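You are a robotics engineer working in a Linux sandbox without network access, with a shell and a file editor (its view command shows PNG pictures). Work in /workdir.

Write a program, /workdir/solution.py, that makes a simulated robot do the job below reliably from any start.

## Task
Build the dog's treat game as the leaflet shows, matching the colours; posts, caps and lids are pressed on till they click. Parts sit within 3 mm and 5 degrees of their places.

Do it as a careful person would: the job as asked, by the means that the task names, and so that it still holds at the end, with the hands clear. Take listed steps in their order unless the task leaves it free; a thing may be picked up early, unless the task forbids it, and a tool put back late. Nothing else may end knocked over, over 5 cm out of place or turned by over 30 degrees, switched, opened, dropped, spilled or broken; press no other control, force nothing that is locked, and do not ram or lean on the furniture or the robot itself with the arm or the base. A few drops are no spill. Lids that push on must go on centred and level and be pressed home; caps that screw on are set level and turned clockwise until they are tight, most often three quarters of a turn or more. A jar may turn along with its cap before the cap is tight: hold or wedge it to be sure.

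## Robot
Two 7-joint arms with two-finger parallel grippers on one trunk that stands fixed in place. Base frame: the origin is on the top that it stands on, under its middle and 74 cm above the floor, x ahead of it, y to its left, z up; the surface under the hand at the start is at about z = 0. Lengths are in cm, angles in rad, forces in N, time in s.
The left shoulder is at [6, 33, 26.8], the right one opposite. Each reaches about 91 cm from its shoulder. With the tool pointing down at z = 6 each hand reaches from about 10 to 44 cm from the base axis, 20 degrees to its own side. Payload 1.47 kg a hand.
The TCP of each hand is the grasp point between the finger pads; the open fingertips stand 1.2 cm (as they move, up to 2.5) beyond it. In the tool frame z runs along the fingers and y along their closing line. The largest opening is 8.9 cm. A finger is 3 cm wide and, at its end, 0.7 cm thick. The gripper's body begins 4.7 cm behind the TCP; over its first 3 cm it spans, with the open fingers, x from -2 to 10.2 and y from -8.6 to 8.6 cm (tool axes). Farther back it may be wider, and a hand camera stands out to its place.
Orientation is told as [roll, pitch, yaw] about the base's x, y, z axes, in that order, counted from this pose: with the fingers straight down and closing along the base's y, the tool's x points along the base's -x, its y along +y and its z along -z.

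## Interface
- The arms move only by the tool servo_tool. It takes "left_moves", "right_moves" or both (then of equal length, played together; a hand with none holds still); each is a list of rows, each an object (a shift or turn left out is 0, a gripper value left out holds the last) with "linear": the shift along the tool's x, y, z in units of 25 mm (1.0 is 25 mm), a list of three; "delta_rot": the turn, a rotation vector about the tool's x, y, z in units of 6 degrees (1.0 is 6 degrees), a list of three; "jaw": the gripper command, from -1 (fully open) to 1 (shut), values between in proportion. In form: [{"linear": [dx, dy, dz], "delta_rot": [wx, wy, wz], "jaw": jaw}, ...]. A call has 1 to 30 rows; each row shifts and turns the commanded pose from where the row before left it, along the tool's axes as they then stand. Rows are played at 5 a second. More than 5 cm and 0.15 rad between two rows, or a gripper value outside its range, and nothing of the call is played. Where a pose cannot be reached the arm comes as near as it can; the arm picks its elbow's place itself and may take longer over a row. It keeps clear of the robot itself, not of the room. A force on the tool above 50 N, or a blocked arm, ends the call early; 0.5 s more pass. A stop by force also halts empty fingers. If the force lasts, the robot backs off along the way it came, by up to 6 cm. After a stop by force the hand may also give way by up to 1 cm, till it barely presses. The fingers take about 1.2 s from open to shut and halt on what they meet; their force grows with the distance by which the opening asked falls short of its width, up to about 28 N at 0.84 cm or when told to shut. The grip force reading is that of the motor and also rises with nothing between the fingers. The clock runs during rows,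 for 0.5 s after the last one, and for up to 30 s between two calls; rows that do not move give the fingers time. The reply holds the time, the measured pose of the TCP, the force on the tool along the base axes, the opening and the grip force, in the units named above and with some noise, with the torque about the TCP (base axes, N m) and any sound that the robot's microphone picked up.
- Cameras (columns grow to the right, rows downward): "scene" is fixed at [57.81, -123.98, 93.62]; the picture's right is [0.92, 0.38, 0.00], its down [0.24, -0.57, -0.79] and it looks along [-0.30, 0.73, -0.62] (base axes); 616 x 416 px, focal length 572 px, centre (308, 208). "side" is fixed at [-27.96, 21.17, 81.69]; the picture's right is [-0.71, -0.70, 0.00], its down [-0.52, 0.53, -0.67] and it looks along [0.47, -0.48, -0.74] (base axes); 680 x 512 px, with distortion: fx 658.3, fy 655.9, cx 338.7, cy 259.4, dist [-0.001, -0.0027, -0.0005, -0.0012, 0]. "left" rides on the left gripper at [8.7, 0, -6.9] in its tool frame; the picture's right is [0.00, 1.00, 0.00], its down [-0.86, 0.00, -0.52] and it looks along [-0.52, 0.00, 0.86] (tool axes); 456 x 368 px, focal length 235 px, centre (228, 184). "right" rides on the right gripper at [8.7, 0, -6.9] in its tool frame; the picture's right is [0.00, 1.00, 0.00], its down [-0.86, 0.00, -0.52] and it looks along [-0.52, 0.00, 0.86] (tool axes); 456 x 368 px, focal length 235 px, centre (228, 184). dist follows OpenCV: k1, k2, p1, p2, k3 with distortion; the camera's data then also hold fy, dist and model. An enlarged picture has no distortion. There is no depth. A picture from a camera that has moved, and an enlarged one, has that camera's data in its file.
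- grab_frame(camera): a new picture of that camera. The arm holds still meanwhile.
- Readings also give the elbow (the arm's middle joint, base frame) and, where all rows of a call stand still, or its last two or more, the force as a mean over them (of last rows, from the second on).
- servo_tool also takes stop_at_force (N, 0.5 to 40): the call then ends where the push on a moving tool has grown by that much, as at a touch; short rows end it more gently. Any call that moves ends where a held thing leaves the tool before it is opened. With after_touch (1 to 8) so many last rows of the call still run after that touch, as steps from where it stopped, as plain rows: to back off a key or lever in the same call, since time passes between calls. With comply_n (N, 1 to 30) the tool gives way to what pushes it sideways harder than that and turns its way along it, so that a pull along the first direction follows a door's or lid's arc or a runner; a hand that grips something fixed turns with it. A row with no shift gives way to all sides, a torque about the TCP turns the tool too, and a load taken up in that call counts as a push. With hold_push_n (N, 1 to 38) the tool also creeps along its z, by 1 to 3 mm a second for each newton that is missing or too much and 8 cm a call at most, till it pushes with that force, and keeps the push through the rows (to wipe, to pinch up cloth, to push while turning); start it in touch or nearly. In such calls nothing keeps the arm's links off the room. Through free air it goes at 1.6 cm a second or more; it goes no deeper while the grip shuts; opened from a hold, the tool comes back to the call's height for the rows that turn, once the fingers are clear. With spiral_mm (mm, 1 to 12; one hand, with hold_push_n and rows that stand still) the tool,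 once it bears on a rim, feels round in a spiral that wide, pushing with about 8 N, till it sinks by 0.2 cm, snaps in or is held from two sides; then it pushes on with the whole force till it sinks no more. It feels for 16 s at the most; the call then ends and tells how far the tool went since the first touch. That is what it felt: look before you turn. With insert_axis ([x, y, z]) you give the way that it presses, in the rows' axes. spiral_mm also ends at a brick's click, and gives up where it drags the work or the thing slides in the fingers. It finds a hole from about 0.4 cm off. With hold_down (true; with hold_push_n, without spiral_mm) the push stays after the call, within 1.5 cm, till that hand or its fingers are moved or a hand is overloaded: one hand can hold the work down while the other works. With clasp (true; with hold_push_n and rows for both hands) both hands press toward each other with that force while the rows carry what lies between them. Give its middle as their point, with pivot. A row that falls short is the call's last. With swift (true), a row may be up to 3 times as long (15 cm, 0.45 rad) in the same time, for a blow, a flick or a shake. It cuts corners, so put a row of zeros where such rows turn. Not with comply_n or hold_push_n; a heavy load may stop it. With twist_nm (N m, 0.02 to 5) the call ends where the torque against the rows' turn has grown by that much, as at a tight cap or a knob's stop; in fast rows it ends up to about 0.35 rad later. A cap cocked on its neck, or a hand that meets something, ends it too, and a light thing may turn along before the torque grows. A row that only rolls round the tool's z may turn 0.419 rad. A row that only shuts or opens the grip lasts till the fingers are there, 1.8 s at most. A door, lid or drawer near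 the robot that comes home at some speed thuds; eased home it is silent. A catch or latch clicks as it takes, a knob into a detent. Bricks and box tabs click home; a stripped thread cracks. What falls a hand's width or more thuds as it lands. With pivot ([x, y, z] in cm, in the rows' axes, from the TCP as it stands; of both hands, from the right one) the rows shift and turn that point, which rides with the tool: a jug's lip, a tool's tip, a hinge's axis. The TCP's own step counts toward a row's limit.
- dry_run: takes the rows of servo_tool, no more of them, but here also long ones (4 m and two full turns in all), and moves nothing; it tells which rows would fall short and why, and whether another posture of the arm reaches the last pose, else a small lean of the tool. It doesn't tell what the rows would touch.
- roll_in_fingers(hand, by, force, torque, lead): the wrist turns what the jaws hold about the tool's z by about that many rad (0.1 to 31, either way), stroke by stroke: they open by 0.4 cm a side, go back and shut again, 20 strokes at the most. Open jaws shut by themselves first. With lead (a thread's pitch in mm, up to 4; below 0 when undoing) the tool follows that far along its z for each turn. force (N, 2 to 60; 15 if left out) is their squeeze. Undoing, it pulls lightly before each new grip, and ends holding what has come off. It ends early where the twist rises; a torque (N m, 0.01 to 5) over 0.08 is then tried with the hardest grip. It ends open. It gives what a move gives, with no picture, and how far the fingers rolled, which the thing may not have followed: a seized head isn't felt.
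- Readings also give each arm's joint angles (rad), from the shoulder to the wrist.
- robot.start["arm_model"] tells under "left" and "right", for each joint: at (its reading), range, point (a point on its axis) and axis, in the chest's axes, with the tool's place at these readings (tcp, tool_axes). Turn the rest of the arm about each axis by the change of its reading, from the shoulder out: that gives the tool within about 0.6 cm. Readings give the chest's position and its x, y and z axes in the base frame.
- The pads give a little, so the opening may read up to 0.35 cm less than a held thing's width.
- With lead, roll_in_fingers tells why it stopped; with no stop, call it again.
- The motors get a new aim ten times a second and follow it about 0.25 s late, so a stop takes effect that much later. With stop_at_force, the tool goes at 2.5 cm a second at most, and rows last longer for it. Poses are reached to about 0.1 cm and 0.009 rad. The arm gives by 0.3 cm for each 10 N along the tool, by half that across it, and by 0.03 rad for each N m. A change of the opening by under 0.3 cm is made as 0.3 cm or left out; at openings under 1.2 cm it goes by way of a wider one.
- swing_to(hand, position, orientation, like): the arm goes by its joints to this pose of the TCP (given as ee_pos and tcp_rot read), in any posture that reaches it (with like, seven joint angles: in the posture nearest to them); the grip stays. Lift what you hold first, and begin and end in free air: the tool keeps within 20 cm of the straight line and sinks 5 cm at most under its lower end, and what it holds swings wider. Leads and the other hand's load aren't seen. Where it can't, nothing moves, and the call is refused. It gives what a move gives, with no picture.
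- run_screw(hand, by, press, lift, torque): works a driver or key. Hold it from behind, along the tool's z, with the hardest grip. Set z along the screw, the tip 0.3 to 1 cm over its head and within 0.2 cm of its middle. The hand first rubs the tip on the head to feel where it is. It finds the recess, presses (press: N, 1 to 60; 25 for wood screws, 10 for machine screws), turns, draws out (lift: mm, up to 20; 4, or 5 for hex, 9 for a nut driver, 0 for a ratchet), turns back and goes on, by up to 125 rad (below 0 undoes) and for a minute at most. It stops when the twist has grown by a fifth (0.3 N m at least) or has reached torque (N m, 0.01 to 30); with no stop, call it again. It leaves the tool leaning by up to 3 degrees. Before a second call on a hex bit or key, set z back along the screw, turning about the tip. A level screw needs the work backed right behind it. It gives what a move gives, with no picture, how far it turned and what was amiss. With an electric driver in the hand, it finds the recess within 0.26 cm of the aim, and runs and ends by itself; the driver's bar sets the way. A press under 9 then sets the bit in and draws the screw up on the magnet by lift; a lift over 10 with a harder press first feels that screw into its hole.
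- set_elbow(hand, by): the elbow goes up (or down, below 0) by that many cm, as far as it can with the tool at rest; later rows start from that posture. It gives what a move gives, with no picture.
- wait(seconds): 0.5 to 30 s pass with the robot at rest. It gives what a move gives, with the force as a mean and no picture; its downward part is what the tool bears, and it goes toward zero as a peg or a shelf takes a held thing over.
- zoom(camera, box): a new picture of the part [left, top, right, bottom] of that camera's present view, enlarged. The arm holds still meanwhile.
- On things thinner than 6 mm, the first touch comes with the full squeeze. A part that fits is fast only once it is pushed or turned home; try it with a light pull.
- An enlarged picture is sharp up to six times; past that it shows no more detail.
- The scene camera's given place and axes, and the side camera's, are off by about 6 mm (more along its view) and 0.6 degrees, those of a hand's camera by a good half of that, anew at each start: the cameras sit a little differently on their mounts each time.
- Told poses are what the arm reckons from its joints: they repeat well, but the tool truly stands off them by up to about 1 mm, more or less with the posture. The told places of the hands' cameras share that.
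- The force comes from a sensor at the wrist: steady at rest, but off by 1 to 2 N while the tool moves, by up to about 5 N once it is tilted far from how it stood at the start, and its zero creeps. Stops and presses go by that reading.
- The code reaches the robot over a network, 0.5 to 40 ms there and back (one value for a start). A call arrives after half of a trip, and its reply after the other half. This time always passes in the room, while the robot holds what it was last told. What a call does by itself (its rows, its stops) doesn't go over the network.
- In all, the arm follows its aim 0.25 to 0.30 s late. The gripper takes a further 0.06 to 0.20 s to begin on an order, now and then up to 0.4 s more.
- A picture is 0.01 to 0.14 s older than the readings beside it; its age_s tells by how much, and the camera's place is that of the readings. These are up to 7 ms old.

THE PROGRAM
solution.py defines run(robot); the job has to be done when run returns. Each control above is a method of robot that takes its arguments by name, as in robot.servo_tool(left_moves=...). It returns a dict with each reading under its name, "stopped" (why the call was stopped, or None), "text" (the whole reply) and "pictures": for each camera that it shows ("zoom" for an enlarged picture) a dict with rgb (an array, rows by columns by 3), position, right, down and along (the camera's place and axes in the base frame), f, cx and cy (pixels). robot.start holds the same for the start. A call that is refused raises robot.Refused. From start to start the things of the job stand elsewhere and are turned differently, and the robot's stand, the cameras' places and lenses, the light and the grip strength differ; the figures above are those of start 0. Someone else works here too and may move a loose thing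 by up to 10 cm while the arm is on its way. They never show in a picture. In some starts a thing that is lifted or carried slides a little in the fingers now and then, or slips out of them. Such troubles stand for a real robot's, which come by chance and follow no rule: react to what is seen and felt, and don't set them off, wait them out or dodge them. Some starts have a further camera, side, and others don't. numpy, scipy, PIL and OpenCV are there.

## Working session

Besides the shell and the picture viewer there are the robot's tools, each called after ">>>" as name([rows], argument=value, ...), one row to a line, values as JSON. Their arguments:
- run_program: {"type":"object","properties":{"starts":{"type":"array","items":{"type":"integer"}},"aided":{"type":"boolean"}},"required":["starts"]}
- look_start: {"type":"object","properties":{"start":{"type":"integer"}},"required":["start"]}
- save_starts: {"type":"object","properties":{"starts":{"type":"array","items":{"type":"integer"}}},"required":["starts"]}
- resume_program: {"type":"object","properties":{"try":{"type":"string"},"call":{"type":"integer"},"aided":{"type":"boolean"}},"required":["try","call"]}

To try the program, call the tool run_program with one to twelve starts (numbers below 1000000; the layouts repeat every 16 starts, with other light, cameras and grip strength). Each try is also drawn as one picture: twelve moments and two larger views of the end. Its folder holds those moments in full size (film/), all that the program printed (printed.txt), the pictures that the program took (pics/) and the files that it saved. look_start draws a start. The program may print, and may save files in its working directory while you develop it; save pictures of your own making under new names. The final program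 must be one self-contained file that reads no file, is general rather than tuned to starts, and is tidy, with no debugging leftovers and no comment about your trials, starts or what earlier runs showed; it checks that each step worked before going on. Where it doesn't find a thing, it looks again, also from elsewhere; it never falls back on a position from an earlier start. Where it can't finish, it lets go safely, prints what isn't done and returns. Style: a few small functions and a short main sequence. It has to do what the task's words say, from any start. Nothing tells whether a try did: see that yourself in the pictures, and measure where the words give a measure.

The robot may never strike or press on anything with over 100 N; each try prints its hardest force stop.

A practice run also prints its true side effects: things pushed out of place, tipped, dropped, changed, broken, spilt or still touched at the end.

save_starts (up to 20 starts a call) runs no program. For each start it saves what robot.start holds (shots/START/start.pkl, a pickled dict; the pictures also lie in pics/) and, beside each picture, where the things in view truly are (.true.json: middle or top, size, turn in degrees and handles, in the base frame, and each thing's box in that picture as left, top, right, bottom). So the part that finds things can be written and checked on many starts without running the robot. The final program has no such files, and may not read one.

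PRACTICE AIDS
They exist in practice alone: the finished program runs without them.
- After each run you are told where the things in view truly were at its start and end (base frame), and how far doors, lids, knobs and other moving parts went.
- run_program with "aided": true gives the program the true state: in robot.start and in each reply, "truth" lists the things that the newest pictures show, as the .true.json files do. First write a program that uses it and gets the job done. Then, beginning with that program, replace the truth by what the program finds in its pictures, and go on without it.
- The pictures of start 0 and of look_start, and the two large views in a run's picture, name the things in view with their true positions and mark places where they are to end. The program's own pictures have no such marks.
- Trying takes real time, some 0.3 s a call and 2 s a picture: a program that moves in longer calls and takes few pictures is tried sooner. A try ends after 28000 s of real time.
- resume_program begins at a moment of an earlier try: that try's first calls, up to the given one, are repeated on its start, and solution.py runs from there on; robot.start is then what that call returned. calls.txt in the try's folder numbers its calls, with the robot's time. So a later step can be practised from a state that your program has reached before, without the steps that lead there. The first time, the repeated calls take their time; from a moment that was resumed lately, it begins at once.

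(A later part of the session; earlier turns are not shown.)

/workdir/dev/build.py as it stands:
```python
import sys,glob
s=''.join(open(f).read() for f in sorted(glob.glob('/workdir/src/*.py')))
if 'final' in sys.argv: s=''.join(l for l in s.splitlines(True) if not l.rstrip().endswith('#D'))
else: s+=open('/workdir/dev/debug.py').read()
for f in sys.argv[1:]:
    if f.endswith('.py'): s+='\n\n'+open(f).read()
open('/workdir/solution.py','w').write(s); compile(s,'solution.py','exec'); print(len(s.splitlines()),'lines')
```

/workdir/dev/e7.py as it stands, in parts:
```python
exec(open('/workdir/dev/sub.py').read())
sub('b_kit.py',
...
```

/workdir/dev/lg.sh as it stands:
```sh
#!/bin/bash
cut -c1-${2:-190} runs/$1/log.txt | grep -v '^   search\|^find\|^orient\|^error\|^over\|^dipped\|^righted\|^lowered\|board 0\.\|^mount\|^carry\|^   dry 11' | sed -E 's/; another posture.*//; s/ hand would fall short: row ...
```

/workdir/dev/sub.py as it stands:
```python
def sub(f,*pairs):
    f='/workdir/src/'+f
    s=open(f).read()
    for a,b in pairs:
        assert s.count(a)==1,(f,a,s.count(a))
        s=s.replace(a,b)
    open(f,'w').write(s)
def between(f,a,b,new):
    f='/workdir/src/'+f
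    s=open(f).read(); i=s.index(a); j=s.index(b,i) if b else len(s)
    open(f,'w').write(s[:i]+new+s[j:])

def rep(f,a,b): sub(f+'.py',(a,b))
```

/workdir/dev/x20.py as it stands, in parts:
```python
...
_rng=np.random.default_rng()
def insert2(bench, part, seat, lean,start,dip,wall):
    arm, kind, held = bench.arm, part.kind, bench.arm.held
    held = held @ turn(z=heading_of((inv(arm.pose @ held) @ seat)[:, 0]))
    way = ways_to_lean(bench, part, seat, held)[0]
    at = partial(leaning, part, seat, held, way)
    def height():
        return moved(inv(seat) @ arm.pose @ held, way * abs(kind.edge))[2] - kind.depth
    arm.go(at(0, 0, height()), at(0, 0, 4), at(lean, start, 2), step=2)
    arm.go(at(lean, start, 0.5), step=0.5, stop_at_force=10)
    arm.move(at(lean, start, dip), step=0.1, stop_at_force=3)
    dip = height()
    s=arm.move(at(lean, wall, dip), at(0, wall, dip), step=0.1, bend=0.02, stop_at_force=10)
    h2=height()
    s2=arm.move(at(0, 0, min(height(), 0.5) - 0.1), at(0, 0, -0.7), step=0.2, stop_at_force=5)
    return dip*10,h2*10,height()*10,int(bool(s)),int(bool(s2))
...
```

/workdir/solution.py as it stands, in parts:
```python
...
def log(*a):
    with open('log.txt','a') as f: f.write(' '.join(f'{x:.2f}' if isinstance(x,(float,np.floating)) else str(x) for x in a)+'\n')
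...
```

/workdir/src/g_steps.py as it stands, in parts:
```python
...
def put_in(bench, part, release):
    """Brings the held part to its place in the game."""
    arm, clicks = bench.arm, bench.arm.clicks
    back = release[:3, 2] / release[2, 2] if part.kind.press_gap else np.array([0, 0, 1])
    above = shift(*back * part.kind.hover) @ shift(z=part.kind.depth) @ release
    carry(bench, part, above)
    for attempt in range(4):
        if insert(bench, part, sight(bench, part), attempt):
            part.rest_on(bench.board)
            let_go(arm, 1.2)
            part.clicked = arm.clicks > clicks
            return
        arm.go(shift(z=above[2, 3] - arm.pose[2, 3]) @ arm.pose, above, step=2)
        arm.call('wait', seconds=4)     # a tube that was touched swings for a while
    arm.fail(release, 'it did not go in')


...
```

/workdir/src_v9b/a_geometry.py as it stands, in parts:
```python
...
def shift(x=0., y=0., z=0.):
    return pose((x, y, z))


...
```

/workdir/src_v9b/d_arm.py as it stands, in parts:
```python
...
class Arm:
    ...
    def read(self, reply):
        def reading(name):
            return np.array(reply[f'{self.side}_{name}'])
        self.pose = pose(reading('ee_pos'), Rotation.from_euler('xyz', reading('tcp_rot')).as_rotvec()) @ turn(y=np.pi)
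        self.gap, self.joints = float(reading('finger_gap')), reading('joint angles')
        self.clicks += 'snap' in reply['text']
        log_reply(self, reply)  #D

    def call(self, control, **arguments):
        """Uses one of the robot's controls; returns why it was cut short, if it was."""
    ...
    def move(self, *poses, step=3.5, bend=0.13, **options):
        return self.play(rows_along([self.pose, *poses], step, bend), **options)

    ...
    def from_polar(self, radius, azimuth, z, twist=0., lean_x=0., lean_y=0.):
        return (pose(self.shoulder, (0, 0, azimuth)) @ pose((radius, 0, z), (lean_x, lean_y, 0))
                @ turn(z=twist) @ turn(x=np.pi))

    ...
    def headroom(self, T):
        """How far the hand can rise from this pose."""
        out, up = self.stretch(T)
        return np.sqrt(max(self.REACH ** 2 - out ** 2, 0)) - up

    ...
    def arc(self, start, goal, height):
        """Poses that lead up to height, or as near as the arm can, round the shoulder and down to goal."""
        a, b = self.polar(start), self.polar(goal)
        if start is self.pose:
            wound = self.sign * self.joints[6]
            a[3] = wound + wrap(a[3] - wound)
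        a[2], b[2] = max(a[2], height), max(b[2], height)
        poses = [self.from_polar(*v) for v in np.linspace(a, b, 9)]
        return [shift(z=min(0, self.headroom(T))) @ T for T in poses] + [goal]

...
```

>>> run_program(starts=[179,19,180,184,50,157], aided=true)

```text
start 179: the program ran to its end; ended at 1062 s after 691 calls; force stops 1, the hardest at 57 N; side effects: treat lid0 is still touched; picture: runs/078_start179/film.png
truly, at the start (base frame, cm): treat game board middle [45.2, -0.8, 1.4], turned -178.0 degrees; green cup middle [22.8, -10.5, 2.3], turned 19.0 degrees; green cup middle [20.9, -0.6, 2.3], turned 19.0 degrees; green cup middle [5.1, 9.0, 2.3], turned -20.0 degrees; treat tube middle [22.2, 13.1, 5.0], turned 158.0 degrees; treat tube middle [12.1, 20.8, 5.0], turned 178.0 degrees; red post middle [69.6, 23.4, 6.0], turned -176.0 degrees; red post cap middle [71.7, 12.4, 1.0], turned -146.0 degrees; yellow post middle [79.2, 10.2, 6.0], turned 150.0 degrees; yellow post cap middle [79.0, 3.6, 1.0], turned 159.0 degrees; blue post middle [61.4, 17.6, 6.0], turned 154.0 degrees; blue post cap middle [65.3, 5.8, 1.0], turned 179.0 degrees; orange lid middle [69.0, -0.8, 0.8], turned -6.0 degrees; orange lid middle [79.7, -6.1, 0.8], turned -12.0 degrees; leaflet middle [55.3, -25.9, 13.3], turned -167.0 degrees
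truly, at the end (base frame, cm): treat game board middle [45.3, -0.7, 1.4], turned -178.0 degrees; green cup middle [22.8, -10.5, 2.3], turned 19.0 degrees; green cup middle [20.9, -0.6, 2.3], turned 19.0 degrees; green cup middle [5.1, 9.0, 2.3], turned -20.0 degrees; treat tube middle [50.4, -4.5, 9.1], turned -178.0 degrees; treat tube middle [40.8, -4.9, 9.1], turned 2.0 degrees; red post middle [55.1, -4.3, 6.9], turned -178.0 degrees; red post cap middle [55.1, -4.3, 12.7], turned -178.0 degrees; yellow post middle [45.5, -4.7, 6.9], turned -178.0 degrees; yellow post cap middle [45.5, -4.7, 12.7], turned -178.0 degrees; blue post middle [35.9, -5.1, 6.9], turned -178.0 degrees; blue post cap middle [35.9, -5.1, 12.7], turned -88.0 degrees; orange lid middle [67.5, -1.8, 1.6], turned -10.0 degrees; orange lid middle [79.7, -6.1, 0.8], turned -12.0 degrees; leaflet middle [55.3, -25.9, 13.3], turned -167.0 degrees
orange lid: the left hand fell short of its aim
orange lid: the left hand fell short of its aim
orange lid: the left hand fell short of its aim
orange lid: the left hand fell short of its aim
orange lid: stopped in row 2 (left hand): the force on the tool passed its limit at 57 N (the readings are from after the stop); the commanded pose is now the measured one
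orange lid: the left hand fell short of its aim
orange lid: the left hand fell short of its aim

start 19: the program ran to its end; ended at 1559 s after 1010 calls; force stops 0; side effects: none; picture: runs/078_start19/film.png
truly, at the start (base frame, cm): treat game board middle [45.2, -0.8, 1.4], turned -178.0 degrees; green cup middle [22.8, -10.5, 2.3], turned 19.0 degrees; green cup middle [20.9, -0.6, 2.3], turned 19.0 degrees; green cup middle [5.1, 9.0, 2.3], turned -20.0 degrees; treat tube middle [22.2, 13.1, 5.0], turned 158.0 degrees; treat tube middle [12.1, 20.8, 5.0], turned 178.0 degrees; red post middle [69.6, 23.4, 6.0], turned -176.0 degrees; red post cap middle [71.7, 12.4, 1.0], turned -146.0 degrees; yellow post middle [79.2, 10.2, 6.0], turned 150.0 degrees; yellow post cap middle [79.0, 3.6, 1.0], turned 159.0 degrees; blue post middle [61.4, 17.6, 6.0], turned 154.0 degrees; blue post cap middle [65.3, 5.8, 1.0], turned 179.0 degrees; orange lid middle [69.0, -0.8, 0.8], turned -6.0 degrees; orange lid middle [79.7, -6.1, 0.8], turned -12.0 degrees; leaflet middle [55.3, -25.9, 13.3], turned -167.0 degrees
truly, at the end (base frame, cm): treat game board middle [45.4, -1.0, 1.4], turned -177.0 degrees; green cup middle [22.8, -10.5, 2.3], turned 19.0 degrees; green cup middle [20.9, -0.6, 2.3], turned 19.0 degrees; green cup middle [5.1, 9.0, 2.3], turned -20.0 degrees; treat tube middle [50.4, -4.8, 9.1], turned -177.0 degrees; treat tube middle [40.9, -5.3, 9.1], turned 3.0 degrees; red post middle [55.1, -4.6, 6.9], turned -177.0 degrees; red post cap middle [55.1, -4.6, 12.7], turned -178.0 degrees; yellow post middle [45.5, -5.0, 6.9], turned -178.0 degrees; yellow post cap middle [45.5, -5.0, 12.7], turned -177.0 degrees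; blue post middle [36.0, -5.4, 6.9], turned -178.0 degrees; blue post cap middle [36.0, -5.4, 12.7], turned -88.0 degrees; orange lid middle [50.4, -4.8, 13.8], turned 94.0 degrees; orange lid middle [40.9, -5.3, 13.8], turned 104.0 degrees; leaflet middle [55.3, -25.9, 13.3], turned -167.0 degrees
orange lid: it was not made out in the hand

start 180: the program ran to its end; ended at 1530 s after 1019 calls; force stops 0; side effects: none; picture: runs/078_start180/film.png
truly, at the start (base frame, cm): treat game board middle [25.8, -26.7, 1.4], turned -81.0 degrees; green cup middle [37.3, -48.9, 2.3], turned 88.0 degrees; green cup middle [29.9, -55.5, 2.3], turned 114.0 degrees; green cup middle [24.7, -64.4, 2.3], turned 61.0 degrees; treat tube middle [17.4, -49.6, 5.0], turned -98.0 degrees; treat tube middle [14.2, -62.4, 5.0], turned -99.0 degrees; red post middle [12.4, 8.0, 6.0], turned -100.0 degrees; red post cap middle [17.8, 0.6, 1.0], turned -62.0 degrees; yellow post middle [10.2, -5.2, 6.0], turned -94.0 degrees; yellow post cap middle [16.3, -6.3, 1.0], turned -71.0 degrees; blue post middle [10.3, -10.4, 6.0], turned -86.0 degrees; blue post cap middle [34.3, -6.1, 1.0], turned -54.0 degrees; orange lid middle [27.3, 5.4, 0.8], turned 71.0 degrees; orange lid middle [39.3, 1.0, 0.8], turned 81.0 degrees; leaflet middle [57.6, -24.0, 13.3], turned -82.0 degrees
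truly, at the end (base frame, cm): treat game board middle [25.6, -25.5, 1.4], turned -79.0 degrees; green cup middle [37.3, -48.9, 2.3], turned 88.0 degrees; green cup middle [29.9, -55.5, 2.3], turned 114.0 degrees; green cup middle [24.7, -64.4, 2.3], turned 61.0 degrees; treat tube middle [28.6, -20.2, 9.1], turned 101.0 degrees; treat tube middle [30.4, -29.3, 9.1], turned -79.0 degrees; red post middle [27.7, -15.3, 6.9], turned -79.0 degrees; red post cap middle [27.7, -15.3, 12.7], turned -80.0 degrees; yellow post middle [29.5, -24.7, 6.9], turned -79.0 degrees; yellow post cap middle [29.5, -24.7, 12.7], turned -79.0 degrees; blue post middle [31.3, -34.2, 6.9], turned 100.0 degrees; blue post cap middle [31.3, -34.2, 12.7], turned -170.0 degrees; orange lid middle [30.4, -29.3, 13.8], turned -69.0 degrees; orange lid middle [28.6, -20.2, 13.8], turned 124.0 degrees; leaflet middle [57.6, -24.0, 13.3], turned -82.0 degrees
orange lid: it was not made out in the hand

start 184: the program ran to its end; ended at 1561 s after 1041 calls; force stops 0; side effects: none; picture: runs/078_start184/film.png
truly, at the start (base frame, cm): treat game board middle [33.7, -28.7, 1.4], turned -82.0 degrees; green cup middle [36.5, -49.2, 2.3], turned 66.0 degrees; green cup middle [27.6, -59.3, 2.3], turned 87.0 degrees; green cup middle [40.4, -69.9, 2.3], turned 67.0 degrees; treat tube middle [16.1, -47.7, 5.0], turned -77.0 degrees; treat tube middle [17.1, -66.2, 5.0], turned -73.0 degrees; red post middle [18.1, 9.3, 6.0], turned -126.0 degrees; red post cap middle [26.8, 10.2, 1.0], turned -113.0 degrees; yellow post middle [19.6, -1.5, 6.0], turned -72.0 degrees; yellow post cap middle [31.8, 2.0, 1.0], turned -71.0 degrees; blue post middle [19.6,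 -8.9, 6.0], turned -110.0 degrees; blue post cap middle [31.1, -8.4, 1.0], turned -93.0 degrees; orange lid middle [39.3, -5.9, 0.8], turned 95.0 degrees; orange lid middle [42.4, 8.1, 0.8], turned 99.0 degrees; leaflet middle [60.8, -19.7, 13.3], turned -78.0 degrees
truly, at the end (base frame, cm): treat game board middle [33.4, -26.9, 1.4], turned -80.0 degrees; green cup middle [36.5, -49.2, 2.3], turned 66.0 degrees; green cup middle [27.6, -59.3, 2.3], turned 87.0 degrees; green cup middle [40.4, -69.9, 2.3], turned 67.0 degrees; treat tube middle [38.1, -30.8, 9.1], turned -80.0 degrees; treat tube middle [36.4, -21.7, 9.1], turned 100.0 degrees; red post middle [35.6, -16.8, 6.9], turned 100.0 degrees; red post cap middle [35.6, -16.8, 12.7], turned -170.0 degrees; yellow post middle [37.3, -26.2, 6.9], turned -80.0 degrees; yellow post cap middle [37.3, -26.2, 12.8], turned 10.0 degrees; blue post middle [39.0, -35.7, 6.9], turned 100.0 degrees; blue post cap middle [39.0, -35.7, 12.7], turned 100.0 degrees; orange lid middle [36.4, -21.7, 13.8], turned 157.0 degrees; orange lid middle [38.1, -30.8, 13.8], turned -25.0 degrees; leaflet middle [60.8, -19.7, 13.3], turned -78.0 degrees
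red cap: it is not where it was

start 50: the program ran to its end; ended at 1420 s after 959 calls; force stops 0; side effects: none; picture: runs/078_start50/film.png
truly, at the start (base frame, cm): treat game board middle [27.7, -22.5, 1.4], turned -83.0 degrees; green cup middle [22.8, -48.1, 2.3], turned 89.0 degrees; green cup middle [40.2, -56.3, 2.3], turned 123.0 degrees; green cup middle [34.4, -65.0, 2.3], turned 92.0 degrees; treat tube middle [14.2, -46.1, 5.0], turned -98.0 degrees; treat tube middle [17.2, -61.5, 5.0], turned -114.0 degrees; red post middle [8.6, 5.0, 6.0], turned -65.0 degrees; red post cap middle [26.1, 14.6, 1.0], turned -114.0 degrees; yellow post middle [12.9, -5.1, 6.0], turned -69.0 degrees; yellow post cap middle [25.6, 7.9, 1.0], turned -66.0 degrees; blue post middle [9.9, -11.3, 6.0], turned -129.0 degrees; blue post cap middle [18.9, -0.9, 1.0], turned -62.0 degrees; orange lid middle [30.9, -1.8, 0.8], turned 94.0 degrees; orange lid middle [35.7, 13.8, 0.8], turned 70.0 degrees; leaflet middle [56.6, -22.7, 13.3], turned -97.0 degrees
truly, at the end (base frame, cm): treat game board middle [28.6, -25.0, 1.4], turned -86.0 degrees; green cup middle [22.8, -48.1, 2.3], turned 89.0 degrees; green cup middle [40.2, -56.3, 2.3], turned 123.0 degrees; green cup middle [34.4, -65.0, 2.3], turned 92.0 degrees; treat tube middle [32.9, -29.7, 9.1], turned 94.0 degrees; treat tube middle [32.2, -20.0, 9.1], turned 94.0 degrees; red post middle [32.0, -15.1, 6.9], turned -86.0 degrees; red post cap middle [32.0, -15.1, 12.7], turned -86.0 degrees; yellow post middle [32.6, -24.7, 6.9], turned -86.0 degrees; yellow post cap middle [32.6, -24.7, 12.8], turned 4.0 degrees; blue post middle [33.2, -34.3, 6.9], turned 94.0 degrees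; blue post cap middle [33.2, -34.3, 12.7], turned -176.0 degrees; orange lid middle [33.0, -29.7, 13.8], turned 107.0 degrees; orange lid middle [32.2, -20.0, 13.8], turned 107.0 degrees; leaflet middle [56.6, -22.7, 13.3], turned -97.0 degrees

start 157: the program ran to its end; ended at 1714 s after 1150 calls; force stops 0; side effects: none; picture: runs/078_start157/film.png
truly, at the start (base frame, cm): treat game board middle [25.8, -22.1, 1.4], turned -92.0 degrees; green cup middle [36.2, -43.4, 2.3], turned 86.0 degrees; green cup middle [31.0, -56.7, 2.3], turned 86.0 degrees; green cup middle [30.9, -68.7, 2.3], turned 93.0 degrees; treat tube middle [19.6, -45.2, 5.0], turned -87.0 degrees; treat tube middle [22.0, -57.2, 5.0], turned -82.0 degrees; red post middle [8.4, 6.3, 6.0], turned -56.0 degrees; red post cap middle [17.0, 7.8, 1.0], turned -98.0 degrees; yellow post middle [9.1, -7.3, 6.0], turned -124.0 degrees; yellow post cap middle [20.1, -3.2, 1.0], turned -94.0 degrees; blue post middle [8.5, -15.0, 6.0], turned -67.0 degrees; blue post cap middle [29.9, 1.0, 1.0], turned -88.0 degrees; orange lid middle [41.3, 2.3, 0.8], turned 72.0 degrees; orange lid middle [40.3, 10.6, 0.8], turned 64.0 degrees; leaflet middle [55.0, -24.6, 13.3], turned -81.0 degrees
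truly, at the end (base frame, cm): treat game board middle [25.8, -22.2, 1.4], turned -92.0 degrees; green cup middle [36.2, -43.4, 2.3], turned 86.0 degrees; green cup middle [31.0, -56.7, 2.3], turned 86.0 degrees; green cup middle [30.9, -68.7, 2.3], turned 93.0 degrees; treat tube middle [29.5, -27.3, 9.1], turned 88.0 degrees; treat tube middle [30.0, -17.4, 9.1], turned 88.0 degrees; red post middle [30.1, -12.7, 6.9], turned -92.0 degrees; red post cap middle [30.1, -12.7, 12.7], turned -92.0 degrees; yellow post middle [29.8, -22.3, 6.9], turned 88.0 degrees; yellow post cap middle [29.8, -22.3, 12.8], turned -92.0 degrees; blue post middle [29.5, -31.9, 6.9], turned -92.0 degrees; blue post cap middle [29.5, -31.9, 12.7], turned -92.0 degrees; orange lid middle [30.0, -27.3, 13.8], turned 122.0 degrees; orange lid middle [30.0, -17.4, 13.8], turned -12.0 degrees; leaflet middle [55.0, -24.6, 13.3], turned -81.0 degrees
orange lid: it is not where it was
orange lid: it was not made out in the hand
orange lid: the left hand fell short of its aim
```

```bash
cd /workdir && cp dev/final_v8.py solution.py; cat > dev/t63.py <<'E'
import glob,sys,collections,numpy as np
R=collections.defaultdict(list)
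for f in sorted(glob.glob(f'runs/{sys.argv[1]}_*/log.txt')):
    per=collections.defaultdict(str)
    for l in open(f):
        if l.startswith('TRIAL'):
            _,side,v,off,dip,h2,h,s,s2=l.split(); ok=float(h)<-5.8 and s2=='0' or float(h)<-6.5
            R[v].append((ok,float(off),float(dip),float(h2),float(h),int(s),side)); per[v]+='+' if ok else '.'
    print(f[5:-8],dict(sorted(per.items())))
for v,r in sorted(R.items()):
    a=np.array([x[:6] for x in r],float)
    print(v,len(r),'ok',a[:,0].mean().round(2),{o:a[a[:,1]==o,0].mean().round(2) for o in set(a[:,1])},'dip',a[:,2].mean().round(1),'h2',a[:,3].mean().round(1),'stops',a[:,5].mean().round(2), 'fail h',np.sort(a[a[:,0]==0,4]).round(1)[:10])
E
python3 dev/t63.py 078;  sh dev/lg.sh 078_start179 200 | awk '/===== orange lid/{p=1} p' | head -40
```

```text
078_start157 {'0': '+.+.....', '1': '+...+++', '2': '....+.++', '3': '+++.+++.', '4': '.++++..'}
078_start179 {'0': '+++.', '1': '..++', '2': '....', '3': '.++.', '4': '+..+'}
078_start180 {'0': '+++++.+.', '1': '+++..+..', '2': '+++++++.', '3': '+.+...+.', '4': '++++.++'}
078_start184 {'0': '+.+.+...', '1': '+++.+...', '2': '++....+.', '3': '+..+++.+', '4': '+.+++++.'}
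078_start19 {'0': '..+++.+.', '1': '+.++.+.+', '2': '.+......', '3': '+.+++..', '4': '...++++.'}
078_start50 {'0': '+.+++...', '1': '+++++.+.', '2': '+.++.+.+', '3': '.++++.+.', '4': '++.+++++'}
0 44 ok 0.5 {np.float64(0.0): np.float64(0.77), np.float64(0.1): np.float64(0.18), np.float64(-0.1): np.float64(0.27)} dip -2.0 h2 -1.0 stops 0.05 fail h [-5.  -2.  -1.5 -0.9 -0.8 -0.5 -0.5 -0.5 -0.1 -0. ]
1 43 ok 0.58 {np.float64(0.0): np.float64(0.64), np.float64(0.1): np.float64(0.55), np.float64(-0.1): np.float64(0.5)} dip -2.7 h2 -1.5 stops 0.09 fail h [-3.5 -1.7 -1.6 -1.1 -0.7 -0.5 -0.5 -0.3 -0.2 -0.2]
2 44 ok 0.43 {np.float64(0.0): np.float64(0.45), np.float64(0.1): np.float64(0.45), np.float64(-0.1): np.float64(0.36)} dip -4.2 h2 -2.3 stops 0.25 fail h [-5.2 -4.4 -3.8 -2.7 -2.1 -1.9 -1.2 -1.1 -1.  -0.8]
3 43 ok 0.58 {np.float64(0.0): np.float64(0.73), np.float64(0.1): np.float64(0.55), np.float64(-0.1): np.float64(0.3)} dip -3.7 h2 -2.3 stops 0.09 fail h [-5.4 -3.7 -2.2 -1.6 -1.5 -1.2 -0.5 -0.2 -0.2 -0.1]
4 42 ok 0.69 {np.float64(0.0): np.float64(0.71), np.float64(0.1): np.float64(0.55), np.float64(-0.1): np.float64(0.8)} dip -3.4 h2 -2.5 stops 0.17 fail h [-1.4 -0.7 -0.2 -0.2 -0.   0.2  0.3  0.6  0.6  0.7]
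===== orange lid
plan orange lid left 3.91 build [71.39 -0.49 2.87 0.07 0.01 -0.15] [57.95 -0.71 15.72 0.74 0.1 -0.11]
fit#50 t=597.4 orange lid 0.92 [69.1 -0.86 0.75] 3.81
plan orange lid left -6.08 build [71.45 -0.49 2.71 0.04 0.01 -0.15] [57.95 -0.71 15.72 0.74 0.1 -0.11]
last look 0.99 0.16
fit#51 t=615.1 orange lid 0.82 [49.11 -4.58 23.45] 31.87 [-0.16 0.04 2.55][ 1.95 8.4 29.86] [-0.24 0.01 2.69][ 2.1 8.44 30.13]
fit#53 t=615.1 tube 0.79 [50.21 -4.63 9.13] -177.78 [0.04 0.06 0.03][-0.03 0.02 0.03]
TRIAL left 0 0 -1.58 -2.42 -6.82 0 0
fit#54 t=633.3 orange lid 0.82 [48.95 -4.64 23.48] 31.68 [-0.21 0.02 2.56][ 1.93 8.58 29.63] [-0.16 0.04 2.55][ 1.95 8.4 29.86]
fit#56 t=633.3 tube 0.80 [50.16 -4.6 9.12] -177.64 [ 0.11 -0.02 0.05][-0.56 0. 0.16]
TRIAL left 1 0 -2.10 0.07 0.54 0 1
fit#57 t=652.1 orange lid 0.83 [48.98 -4.61 23.46] 31.47 [-0.17 0.02 2.5 ][ 2.05 8.68 29.53] [-0.21 0.02 2.56][ 1.93 8.58 29.63]
fit#59 t=652.1 tube 0.76 [50.29 -4.64 9.19] -177.77 [-0.04 0.19 0.06][1.35 0.02 0.04]
TRIAL left 2 0 -4.79 0.22 -2.72 0 0
fit#60 t=672.2 orange lid 0.83 [49. -4.2 22.54] 31.99 [-0.1 0.02 2.5 ][-1.83 -3.68 29.39] [-0.17 0.02 2.5 ][ 2.05 8.68 29.53]
fit#62 t=672.2 tube 0.77 [50.39 -4.59 9.14] -177.92 [-0.16 0.3 0.06][ 3.05 0. -0.09]
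TRIAL left 3 0 -3.59 -1.08 -2.23 0 1
fit#63 t=692.0 orange lid 0.84 [48.86 -4.57 23.75] 31.74 [-0.1 0.04 2.26][-1.47 -4.74 29.23] [-0.1 0.02 2.5 ][-1.83 -3.68 29.39]
fit#65 t=692.0 tube 0.76 [50.43 -4.47 9.15] -177.88 [-0.18 -0.24 0.05][-1.6 -0.03 -0.06]
TRIAL left 4 0 -4.75 -3.30 -8.12 0 0
fit#66 t=711.9 orange lid 0.82 [48.96 -4.64 23.7 ] 31.75 [-0.09 0.04 2.25][-1.38 -4.82 29.1 ] [-0.1 0.04 2.26][-1.47 -4.74 29.23]
fit#68 t=711.9 tube 0.76 [50.42 -4.52 9.15] -177.89 [-0.19 0.03 0.06][ 0.72 0.03 -0.09]
TRIAL left 0 0.10 -1.97 -2.54 -6.93 0 0
fit#69 t=730.3 orange lid 0.83 [48.99 -4.61 23.63] 31.89 [-0.09 0.06 2.22][-1.32 -4.78 28.99] [-0.09 0.04 2.25][-1.38 -4.82 29.1 ]
fit#71 t=730.3 tube 0.78 [50.34 -4.53 9.17] -177.91 [-0.08 0.04 0.06][ 0.86 0.07 -0.13]
TRIAL left 1 0.10 -2.57 -0.19 -1.08 0 1
fit#72 t=749.9 orange lid 0.81 [48.94 -4.65 23.8 ] 31.35 [-0.08 0.05 2.24][-1.46 -5. 28.78] [-0.09 0.06 2.22][-1.32 -4.78 28.99]
fit#74 t=749.9 tube 0.77 [50.34 -4.49 9.17] -177.87 [-0.1 -0.16 0.05][-0.87 0.06 -0.09]
TRIAL left 2 0.10 -5.00 -0.79 0.53 1 1
fit#75 t=769.7 orange lid 0.82 [48.87 -4.55 23.76] 31.24 [-0.11 0.01 2.25][-1.36 -4.94 28.69] [-0.08 0.05 2.24][-1.46 -5. 28.78]
fit#77 t=769.7 tube 0.76 [50.38 -4.63 9.15] -177.84 [-0.14 0.1 0.06][ 0.38 0.07 -0.05]
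TRIAL left 3 0.10 -3.64 -3.45 -7.13 0 0
fit#78 t=790.8 orange lid 0.84 [48.96 -4.62 23.76] 31.26 [-0.1 0.05 2.23][-1.26 -4.87 28.61] [-0.11 0.01 2.25][-1.36 -4.94 28.69]
fit#80 t=790.8 tube 0.77 [50.4 -4.62 9.16] -177.88 [-0.15 0.07 0.06][ 0.18 0.08 -0.06]
TRIAL left 4 0.10 -3.52 -1.19 -0.73 1 1
fit#81 t=810.6 orange lid 0.85 [48.96 -4.69 23.78] 31.53 [-0.06 0.01 2.22][-1.31 -4.94 28.52] [-0.1 0.05 2.23][-1.26 -4.87 28.61]
fit#83 t=810.6 tube 0.76 [50.45 -4.67 9.17] -177.87 [-0.17 0.32 0.06][ 2.34 0.02 -0.07]
TRIAL left 0 0 -2.24 -2.73 -6.58 0 0
fit#84 t=829.4 orange lid 0.84 [48.88 -4.56 24.17] 31.03 [-0.09 0.02 1.86][-1.81 -7.46 28.33] [-0.06 0.01 2.22][-1.31 -4.94 28.52]
fit#86 t=829.4 tube 0.77 [50.45 -4.56 9.14] -177.90 [-0.16 0.1 0.06][ 1.05 0.02 -0.12]
```

```bash
cd /workdir && sh dev/lg.sh 078_start179 170 | tail -22; awk -F'[= ]' '$2>985' runs/078_start179/moves.txt | sed -E 's/ el=\[[^]]*\]//; s/\[.stops so far.*//' | cut -c1-190 | head -60
```

```text
fit#99 t=929.6 orange lid 0.80 [48.86 -4.5 24.06] 30.93 [-0.14 -0.02 1.84][-1.65 -7.5 28.11] [-0.1 0.03 1.85][-1.62 -7.51 27.99]
fit#101 t=929.6 tube 0.75 [50.46 -4.46 9.14] -178.00 [-0.18 -0.24 0.07][-1.76 -0.04 -0.24]
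TRIAL left 1 -0.10 -2.12 -2.99 -6.83 0 0
fit#102 t=949.0 orange lid 0.83 [48.68 -4.66 24.2 ] 30.89 [-0.12 0.01 1.85][-1.73 -7.44 27.98] [-0.14 -0.02 1.84][-1.65 -7.5 28.11]
fit#104 t=949.0 tube 0.76 [50.47 -4.52 9.15] -177.94 [-0.17 -0.08 0.07][-0.41 0. -0.17]
TRIAL left 2 -0.10 -4.24 -0.83 -0.33 0 1
fit#105 t=969.5 orange lid 0.85 [48.83 -4.6 24.11] 30.97 [-0.08 0.05 1.81][-1.62 -7.55 27.9 ] [-0.12 0.01 1.85][-1.73 -7.44 27.98]
fit#107 t=969.5 tube 0.75 [50.49 -4.52 9.15] -177.88 [-0.19 -0.09 0.07][-0.32 0.04 -0.12]
TRIAL left 3 -0.10 -4.27 -0.80 0.19 0 1
fit#108 t=990.0 orange lid 0.82 [48.73 -4.63 24.13] 30.66 [-0.1 0.01 1.83][-1.61 -7.49 27.88] [-0.08 0.05 1.81][-1.62 -7.55 27.9 ]
fit#110 t=990.0 tube 0.77 [50.47 -4.47 9.16] -177.96 [-0.18 -0.18 0.07][-1.02 -0.01 -0.19]
TRIAL left 4 -0.10 -3.75 -3.56 -7.63 0 0
fit#111 t=1012.2 orange lid 0.78 [48.83 -4.64 24.47] 30.65 [-0.09 0.01 1.47][-1.66 -7.34 27.75] [-0.1 0.01 1.83][-1.61 -7.49 27.88]
fit#113 t=1012.2 tube 0.76 [50.49 -4.53 9.16] -177.81 [-0.2 -0.03 0.06][ 0.27 0.07 -0.06]
TROUBLE 1 t=1026.9 orange lid the left hand fell short of its aim
TROUBLE 2 t=1036.3 orange lid the left hand fell short of its aim
TROUBLE 3 t=1041.6 orange lid the left hand fell short of its aim
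TROUBLE 4 t=1047.1 orange lid the left hand fell short of its aim
 ! t=1051.9 stopped in row 2 (left hand): the force on the tool passed its limit at 57 N (the readings are from after the []
TROUBLE 5 t=1051.9 orange lid stopped in row 2 (left hand): the force on the tool passed its limit at 57 N (the readings are from after the stop); the commanded pose is n
TROUBLE 6 t=1057.0 orange lid the left hand fell short of its aim
TROUBLE 7 t=1062.3 orange lid the left hand fell short of its aim
t=988.9 left p=[48.77, -4.62, 25.24] F=[-0.1, -0.1, 0.1] gap=4.93 q=[0.585, 0.243, 0.197, 1.702, -0.173, 1.101, 0.876]  []
t=990.0 left p=[48.77, -4.62, 25.24] F=[0.1, -0.1, 0.0] gap=4.93 q=[0.585, 0.243, 0.197, 1.702, -0.173, 1.101, 0.876]  []
t=992.9 left p=[50.27, -4.37, 18.37] F=[-0.2, -0.1, 0.2] gap=4.93 q=[0.565, 0.367, 0.176, 1.712, -0.131, 1.019, 0.829]  []
t=994.2 left p=[50.15, -4.59, 16.78] F=[-0.2, -0.2, 0.1] gap=4.93 q=[0.571, 0.387, 0.175, 1.73, -0.138, 0.984, 0.836]  []
t=996.6 left p=[50.23, -4.44, 16.01] F=[-0.1, -0.1, 0.1] gap=4.93 q=[0.567, 0.394, 0.173, 1.742, -0.14, 0.963, 0.836]  []
t=1000.4 left p=[50.95, -4.38, 15.54] F=[-1.4, 0.0, 0.2] gap=4.93 q=[0.508, 0.541, 0.201, 1.506, -0.019, 1.206, 0.728]  []
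t=1001.6 left p=[50.85, -4.34, 15.13] F=[0.0, -0.2, 0.1] gap=4.93 q=[0.501, 0.536, 0.204, 1.529, -0.01, 1.182, 0.721]  []
t=1003.9 left p=[48.77, -4.69, 25.27] F=[-0.1, -0.1, 0.3] gap=4.93 q=[0.585, 0.248, 0.197, 1.691, -0.168, 1.112, 0.874]  []
t=1008.5 left p=[48.78, -4.72, 25.32] F=[-0.2, -0.1, 0.0] gap=4.93 q=[0.585, 0.25, 0.197, 1.689, -0.166, 1.114, 0.874]  []
t=1011.1 left p=[48.9, -4.63, 25.21] F=[-0.1, 0.0, 0.0] gap=4.93 q=[0.586, 0.25, 0.195, 1.691, -0.176, 1.11, 0.878]  []
t=1012.2 left p=[48.9, -4.63, 25.22] F=[-0.2, -0.2, 0.0] gap=4.93 q=[0.586, 0.25, 0.195, 1.691, -0.176, 1.11, 0.878]  []
t=1015.1 left p=[50.43, -4.53, 17.82] F=[0.1, -0.1, 0.1] gap=4.93 q=[0.541, 0.424, 0.187, 1.63, -0.072, 1.1, 0.778]  []
t=1016.5 left p=[50.26, -4.48, 16.31] F=[0.1, -0.1, 0.0] gap=4.93 q=[0.543, 0.442, 0.187, 1.648, -0.077, 1.075, 0.782]  []
t=1019.3 left p=[50.36, -4.5, 15.6] F=[0.3, -0.8, 1.4] gap=4.93 q=[0.539, 0.45, 0.187, 1.658, -0.072, 1.052, 0.777] stopped in row 10 (left hand): the force on the tool changed by as much as
t=1022.1 left p=[50.88, -4.63, 15.5] F=[-2.4, -1.4, 2.1] gap=4.93 q=[0.51, 0.536, 0.201, 1.518, -0.014, 1.189, 0.728]  []
t=1024.5 left p=[50.89, -4.98, 15.16] F=[-2.7, -7.1, 14.3] gap=4.93 q=[0.506, 0.532, 0.204, 1.539, -0.007, 1.154, 0.726]  []
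t=1026.9 left p=[48.9, -4.1, 24.11] F=[-0.2, 0.3, -0.2] gap=4.93 q=[0.593, 0.258, 0.185, 1.707, -0.192, 1.107, 0.881]  []
t=1028.9 left p=[48.89, -4.13, 24.13] F=[-0.3, 0.2, 0.1] gap=4.93 q=[0.593, 0.258, 0.187, 1.707, -0.192, 1.107, 0.881]  []
t=1029.7 left p=[48.89, -4.13, 24.13] F=[-0.2, 0.1, 0.1] gap=4.93 q=[0.593, 0.258, 0.187, 1.707, -0.192, 1.107, 0.881]  []
t=1030.7 left p=[48.84, -4.05, 30.96] F=[0.1, 0.0, -0.3] gap=4.93 q=[0.595, 0.236, 0.192, 1.541, -0.176, 1.292, 0.853]  []
t=1031.5 left p=[48.88, -4.07, 30.98] F=[0.0, 0.0, -0.2] gap=4.93 q=[0.597, 0.237, 0.192, 1.539, -0.178, 1.292, 0.853]  []
t=1032.5 left p=[48.86, -4.03, 33.0] F=[0.0, 0.0, -0.2] gap=4.93 q=[0.599, 0.239, 0.194, 1.478, -0.175, 1.351, 0.845]  []
t=1036.3 left p=[67.19, -1.72, 2.48] F=[-4.7, 5.7, 13.7] gap=4.93 q=[0.473, 1.346, 0.175, 0.469, -0.164, 1.417, 0.185]  []
t=1038.4 left p=[67.2, -1.72, 2.48] F=[-4.7, 5.6, 13.8] gap=4.93 q=[0.473, 1.346, 0.175, 0.469, -0.164, 1.417, 0.183]  []
t=1039.1 left p=[67.2, -1.72, 2.48] F=[-4.6, 5.6, 13.7] gap=4.93 q=[0.473, 1.346, 0.175, 0.469, -0.164, 1.417, 0.183]  []
t=1040.0 left p=[67.2, -1.72, 2.48] F=[-4.7, 5.7, 13.6] gap=4.93 q=[0.473, 1.346, 0.175, 0.469, -0.164, 1.417, 0.183]  []
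t=1041.6 left p=[67.3, -1.8, 2.47] F=[-14.8, 7.2, 28.2] gap=4.93 q=[0.487, 1.417, 0.157, 0.337, -0.145, 1.47, 0.168]  []
t=1043.6 left p=[67.3, -1.8, 2.47] F=[-14.8, 7.1, 28.3] gap=4.93 q=[0.487, 1.417, 0.157, 0.337, -0.145, 1.47, 0.168]  []
t=1044.4 left p=[67.3, -1.8, 2.47] F=[-14.7, 7.2, 28.3] gap=4.93 q=[0.487, 1.417, 0.157, 0.337, -0.145, 1.47, 0.168]  []
t=1045.4 left p=[67.35, -1.84, 2.45] F=[-12.9, 6.1, 27.1] gap=4.93 q=[0.478, 1.37, 0.164, 0.426, -0.152, 1.429, 0.173]  []
t=1047.1 left p=[67.55, -1.89, 2.43] F=[-17.2, 3.4, 37.1] gap=4.93 q=[0.49, 1.353, 0.094, 0.456, -0.084, 1.403, 0.15]  []
t=1049.1 left p=[67.56, -1.89, 2.43] F=[-16.9, 3.4, 37.3] gap=4.93 q=[0.49, 1.354, 0.094, 0.456, -0.084, 1.403, 0.15]  []
t=1049.9 left p=[67.56, -1.89, 2.43] F=[-17.1, 3.4, 37.2] gap=4.93 q=[0.49, 1.354, 0.094, 0.456, -0.084, 1.403, 0.15]  []
t=1050.8 left p=[67.56, -1.89, 2.43] F=[-17.0, 3.5, 37.4] gap=4.93 q=[0.49, 1.354, 0.094, 0.456, -0.084, 1.403, 0.15]  []
t=1051.9 left p=[67.59, -1.89, 2.44] F=[-1.9, 0.9, 3.6] gap=4.93 q=[0.492, 1.358, 0.093, 0.447, -0.082, 1.407, 0.145] stopped in row 2 (left hand): the force on the tool passed its limit at 
t=1053.9 left p=[67.63, -1.9, 2.44] F=[-2.2, 0.7, 3.7] gap=4.93 q=[0.492, 1.358, 0.093, 0.445, -0.082, 1.407, 0.147]  
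t=1054.7 left p=[67.63, -1.9, 2.44] F=[-2.0, 0.8, 3.7] gap=4.93 q=[0.492, 1.358, 0.093, 0.445, -0.082, 1.407, 0.147]  
t=1055.6 left p=[67.63, -1.9, 2.44] F=[-2.1, 0.8, 3.7] gap=4.93 q=[0.492, 1.358, 0.093, 0.445, -0.082, 1.407, 0.147]  
t=1057.0 left p=[67.77, -1.97, 2.42] F=[-7.1, 0.7, 13.4] gap=4.93 q=[0.49, 1.363, 0.098, 0.436, -0.089, 1.403, 0.147]  
t=1059.0 left p=[67.77, -1.97, 2.42] F=[-7.0, 0.6, 13.4] gap=4.93 q=[0.49, 1.363, 0.098, 0.438, -0.089, 1.403, 0.147]  
t=1059.8 left p=[67.77, -1.97, 2.42] F=[-7.0, 0.6, 13.3] gap=4.93 q=[0.49, 1.363, 0.098, 0.438, -0.089, 1.403, 0.147]  
t=1060.7 left p=[67.77, -1.97, 2.42] F=[-7.0, 0.6, 13.4] gap=4.93 q=[0.49, 1.363, 0.098, 0.438, -0.089, 1.403, 0.147]  
t=1062.3 left p=[67.82, -1.96, 2.42] F=[-5.8, -4.4, 19.3] gap=4.93 q=[0.496, 1.408, 0.094, 0.353, -0.086, 1.438, 0.136]  
```

```bash
cd /workdir && python3 - <<'E'
exec(open('/workdir/dev/sub.py').read())
rep('d_arm','''        a[2], b[2] = max(a[2], height), max(b[2], height)
        poses = [self.from_polar(*v) for v in np.linspace(a, b, 9)]
        return [shift(z=min(0, self.headroom(T))) @ T for T in poses] + [goal]''','''        lowest, a[2], b[2] = min(a[2], b[2]), max(a[2], height), max(b[2], height)
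        poses = [self.from_polar(*v) for v in np.linspace(a, b, 9)]
        return [shift(z=min(0, max(self.headroom(T), lowest - T[2, 3]))) @ T for T in poses] + [goal]''')
rep('g_steps',"above, step=2)\n        arm.call('wait'","above, step=2, within=2)\n        arm.call('wait'")
s=open('/workdir/dev/x20.py').read()
s=s.replace(s.splitlines()[0],"VARIANTS=[(0.11,-0.25,-0.45,0.15,0.4),(0.2,-0.25,-0.45,0.15,0.4),(0.2,-0.25,-0.35,0.3,0.5)]")
s=s.replace("lean,start,dip,wall)","lean,start,dip,wall,wall2)").replace("at(0, wall, dip)","at(0, wall2, dip)")
s=s.replace("s2=arm.move(at(0, 0, min(height(), 0.5) - 0.1), at(0, 0, -0.7)","s2=arm.move(at(0, wall2-0.1, min(height(), 0.5) - 0.2), at(0, 0.1, -0.7)")
s=s.replace(">=20",">=18").replace("<20","<18")
open('/workdir/dev/x21.py','w').write(s)
E
python3 dev/build.py dev/x21.py
```

```text
1615 lines
```

>>> run_program(starts=[19,184,50,157], aided=true)

```text
start 19: the program ran to its end; ended at 1445 s after 943 calls; force stops 0; side effects: none; picture: runs/079_start19/film.png
truly, at the start (base frame, cm): treat game board middle [45.2, -0.8, 1.4], turned -178.0 degrees; green cup middle [22.8, -10.5, 2.3], turned 19.0 degrees; green cup middle [20.9, -0.6, 2.3], turned 19.0 degrees; green cup middle [5.1, 9.0, 2.3], turned -20.0 degrees; treat tube middle [22.2, 13.1, 5.0], turned 158.0 degrees; treat tube middle [12.1, 20.8, 5.0], turned 178.0 degrees; red post middle [69.6, 23.4, 6.0], turned -176.0 degrees; red post cap middle [71.7, 12.4, 1.0], turned -146.0 degrees; yellow post middle [79.2, 10.2, 6.0], turned 150.0 degrees; yellow post cap middle [79.0, 3.6, 1.0], turned 159.0 degrees; blue post middle [61.4, 17.6, 6.0], turned 154.0 degrees; blue post cap middle [65.3, 5.8, 1.0], turned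 179.0 degrees; orange lid middle [69.0, -0.8, 0.8], turned -6.0 degrees; orange lid middle [79.7, -6.1, 0.8], turned -12.0 degrees; leaflet middle [55.3, -25.9, 13.3], turned -167.0 degrees
truly, at the end (base frame, cm): treat game board middle [43.8, -0.8, 1.4], turned -180.0 degrees; green cup middle [22.8, -10.5, 2.3], turned 19.0 degrees; green cup middle [20.9, -0.6, 2.3], turned 19.0 degrees; green cup middle [5.1, 9.0, 2.3], turned -20.0 degrees; treat tube middle [48.5, -4.8, 9.1], turned -180.0 degrees; treat tube middle [39.2, -4.8, 9.1], turned 0.0 degrees; red post middle [53.4, -4.8, 6.9], turned -180.0 degrees; red post cap middle [53.4, -4.8, 12.7], turned -90.0 degrees; yellow post middle [43.8, -4.8, 6.9], turned -180.0 degrees; yellow post cap middle [43.8, -4.8, 12.8], turned -179.0 degrees; blue post middle [34.2, -4.9, 6.9], turned -180.0 degrees; blue post cap middle [34.2, -4.9, 12.7], turned -90.0 degrees; orange lid middle [39.2, -4.8, 13.8], turned 27.0 degrees; orange lid middle [48.5, -4.9, 13.8], turned 105.0 degrees; leaflet middle [55.3, -25.9, 13.3], turned -167.0 degrees

start 184: the program ran to its end; ended at 1373 s after 930 calls; force stops 0; side effects: none; picture: runs/079_start184/film.png
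truly, at the start (base frame, cm): treat game board middle [33.7, -28.7, 1.4], turned -82.0 degrees; green cup middle [36.5, -49.2, 2.3], turned 66.0 degrees; green cup middle [27.6, -59.3, 2.3], turned 87.0 degrees; green cup middle [40.4, -69.9, 2.3], turned 67.0 degrees; treat tube middle [16.1, -47.7, 5.0], turned -77.0 degrees; treat tube middle [17.1, -66.2, 5.0], turned -73.0 degrees; red post middle [18.1, 9.3, 6.0], turned -126.0 degrees; red post cap middle [26.8, 10.2, 1.0], turned -113.0 degrees; yellow post middle [19.6, -1.5, 6.0], turned -72.0 degrees; yellow post cap middle [31.8, 2.0, 1.0], turned -71.0 degrees; blue post middle [19.6, -8.9, 6.0], turned -110.0 degrees; blue post cap middle [31.1, -8.4, 1.0], turned -93.0 degrees; orange lid middle [39.3, -5.9, 0.8], turned 95.0 degrees; orange lid middle [42.4, 8.1, 0.8], turned 99.0 degrees; leaflet middle [60.8, -19.7, 13.3], turned -78.0 degrees
truly, at the end (base frame, cm): treat game board middle [33.9, -26.5, 1.4], turned -80.0 degrees; green cup middle [36.5, -49.2, 2.3], turned 66.0 degrees; green cup middle [27.6, -59.3, 2.3], turned 87.0 degrees; green cup middle [40.4, -69.9, 2.3], turned 67.0 degrees; treat tube middle [38.7, -30.6, 9.1], turned -80.0 degrees; treat tube middle [36.9, -21.2, 9.1], turned 100.0 degrees; red post middle [36.1, -16.3, 6.9], turned 100.0 degrees; red post cap middle [36.1, -16.3, 12.7], turned -79.0 degrees; yellow post middle [37.8, -25.8, 6.9], turned -80.0 degrees; yellow post cap middle [37.8, -25.8, 12.8], turned 10.0 degrees; blue post middle [39.5, -35.2, 6.9], turned 100.0 degrees; blue post cap middle [39.5, -35.2, 12.7], turned 100.0 degrees; orange lid middle [36.9, -21.2, 13.8], turned 155.0 degrees; orange lid middle [38.7, -30.6, 13.8], turned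 -47.0 degrees; leaflet middle [60.8, -19.7, 13.3], turned -78.0 degrees

start 50: the program ran to its end; ended at 1333 s after 908 calls; force stops 0; side effects: none; picture: runs/079_start50/film.png
truly, at the start (base frame, cm): treat game board middle [27.7, -22.5, 1.4], turned -83.0 degrees; green cup middle [22.8, -48.1, 2.3], turned 89.0 degrees; green cup middle [40.2, -56.3, 2.3], turned 123.0 degrees; green cup middle [34.4, -65.0, 2.3], turned 92.0 degrees; treat tube middle [14.2, -46.1, 5.0], turned -98.0 degrees; treat tube middle [17.2, -61.5, 5.0], turned -114.0 degrees; red post middle [8.6, 5.0, 6.0], turned -65.0 degrees; red post cap middle [26.1, 14.6, 1.0], turned -114.0 degrees; yellow post middle [12.9, -5.1, 6.0], turned -69.0 degrees; yellow post cap middle [25.6, 7.9, 1.0], turned -66.0 degrees; blue post middle [9.9, -11.3, 6.0], turned -129.0 degrees; blue post cap middle [18.9, -0.9, 1.0], turned -62.0 degrees; orange lid middle [30.9, -1.8, 0.8], turned 94.0 degrees; orange lid middle [35.7, 13.8, 0.8], turned 70.0 degrees; leaflet middle [56.6, -22.7, 13.3], turned -97.0 degrees
truly, at the end (base frame, cm): treat game board middle [28.4, -23.4, 1.4], turned -85.0 degrees; green cup middle [22.8, -48.1, 2.3], turned 89.0 degrees; green cup middle [40.2, -56.3, 2.3], turned 123.0 degrees; green cup middle [34.4, -65.0, 2.3], turned 92.0 degrees; treat tube middle [32.8, -27.7, 9.1], turned 95.0 degrees; treat tube middle [31.9, -18.5, 9.1], turned 95.0 degrees; red post middle [31.6, -13.5, 6.9], turned -85.0 degrees; red post cap middle [31.6, -13.5, 12.7], turned -85.0 degrees; yellow post middle [32.4, -23.1, 6.9], turned -85.0 degrees; yellow post cap middle [32.4, -23.1, 12.7], turned 5.0 degrees; blue post middle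 [33.1, -32.7, 6.9], turned 95.0 degrees; blue post cap middle [33.2, -32.7, 12.8], turned -175.0 degrees; orange lid middle [32.8, -27.7, 13.8], turned 129.0 degrees; orange lid middle [31.9, -18.5, 13.8], turned 110.0 degrees; leaflet middle [56.6, -22.7, 13.3], turned -97.0 degrees

start 157: the program ran to its end; ended at 1353 s after 915 calls; force stops 0; side effects: none; picture: runs/079_start157/film.png
truly, at the start (base frame, cm): treat game board middle [25.8, -22.1, 1.4], turned -92.0 degrees; green cup middle [36.2, -43.4, 2.3], turned 86.0 degrees; green cup middle [31.0, -56.7, 2.3], turned 86.0 degrees; green cup middle [30.9, -68.7, 2.3], turned 93.0 degrees; treat tube middle [19.6, -45.2, 5.0], turned -87.0 degrees; treat tube middle [22.0, -57.2, 5.0], turned -82.0 degrees; red post middle [8.4, 6.3, 6.0], turned -56.0 degrees; red post cap middle [17.0, 7.8, 1.0], turned -98.0 degrees; yellow post middle [9.1, -7.3, 6.0], turned -124.0 degrees; yellow post cap middle [20.1, -3.2, 1.0], turned -94.0 degrees; blue post middle [8.5, -15.0, 6.0], turned -67.0 degrees; blue post cap middle [29.9, 1.0, 1.0], turned -88.0 degrees; orange lid middle [41.3, 2.3, 0.8], turned 72.0 degrees; orange lid middle [40.3, 10.6, 0.8], turned 64.0 degrees; leaflet middle [55.0, -24.6, 13.3], turned -81.0 degrees
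truly, at the end (base frame, cm): treat game board middle [26.1, -21.9, 1.4], turned -92.0 degrees; green cup middle [36.2, -43.4, 2.3], turned 86.0 degrees; green cup middle [31.0, -56.7, 2.3], turned 86.0 degrees; green cup middle [30.9, -68.7, 2.3], turned 93.0 degrees; treat tube middle [30.2, -17.4, 9.1], turned 88.0 degrees; treat tube middle [30.0, -26.9, 9.1], turned 88.0 degrees; red post middle [30.4, -12.4, 6.9], turned -92.0 degrees; red post cap middle [30.4, -12.4, 12.7], turned -92.0 degrees; yellow post middle [30.1, -22.0, 6.9], turned 88.0 degrees; yellow post cap middle [30.1, -22.0, 12.7], turned -92.0 degrees; blue post middle [29.8, -31.6, 6.9], turned -92.0 degrees; blue post cap middle [29.8, -31.6, 12.7], turned -92.0 degrees; orange lid middle [30.2, -17.4, 13.8], turned 101.0 degrees; orange lid middle [30.0, -26.9, 13.8], turned 98.0 degrees; leaflet middle [55.0, -24.6, 13.3], turned -81.0 degrees
```

```bash
cd /workdir && cp dev/final_v8.py solution.py; python3 dev/t63.py 079 | sed 's/np.float64//g'
```

```text
079_start157 {'0': '......+..+++', '1': '.++.+++++.++', '2': '++++++++.+++'}
079_start184 {'0': '+...+.+...+.', '1': '+.+++.++..+.', '2': '..+++++...+.'}
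079_start19 {'0': '++.+..+..++.', '1': '++.+...++..+', '2': '+.++++++.+.+'}
079_start50 {'0': '+..+++.+++..', '1': '+.+++++.+.+.', '2': '...+.++.++++'}
0 48 ok 0.44 {(0.0): (0.5), (0.1): (0.42), (-0.1): (0.33)} dip -1.5 h2 -0.3 stops 0.08 fail h [-3.7 -2.4 -1.6 -1.3 -0.9 -0.7 -0.7 -0.5 -0.5 -0.1]
1 48 ok 0.62 {(0.0): (0.75), (0.1): (0.33), (-0.1): (0.67)} dip -3.4 h2 -2.2 stops 0.21 fail h [-2.8 -2.6 -2.4 -1.5 -1.3 -1.1 -0.9 -0.8 -0.6 -0.5]
2 48 ok 0.69 {(0.0): (0.67), (0.1): (0.67), (-0.1): (0.75)} dip -2.7 h2 -1.6 stops 0.12 fail h [-3.  -1.8 -1.5 -1.4 -1.2 -1.1 -0.8 -0.7 -0.5  0.5]
```

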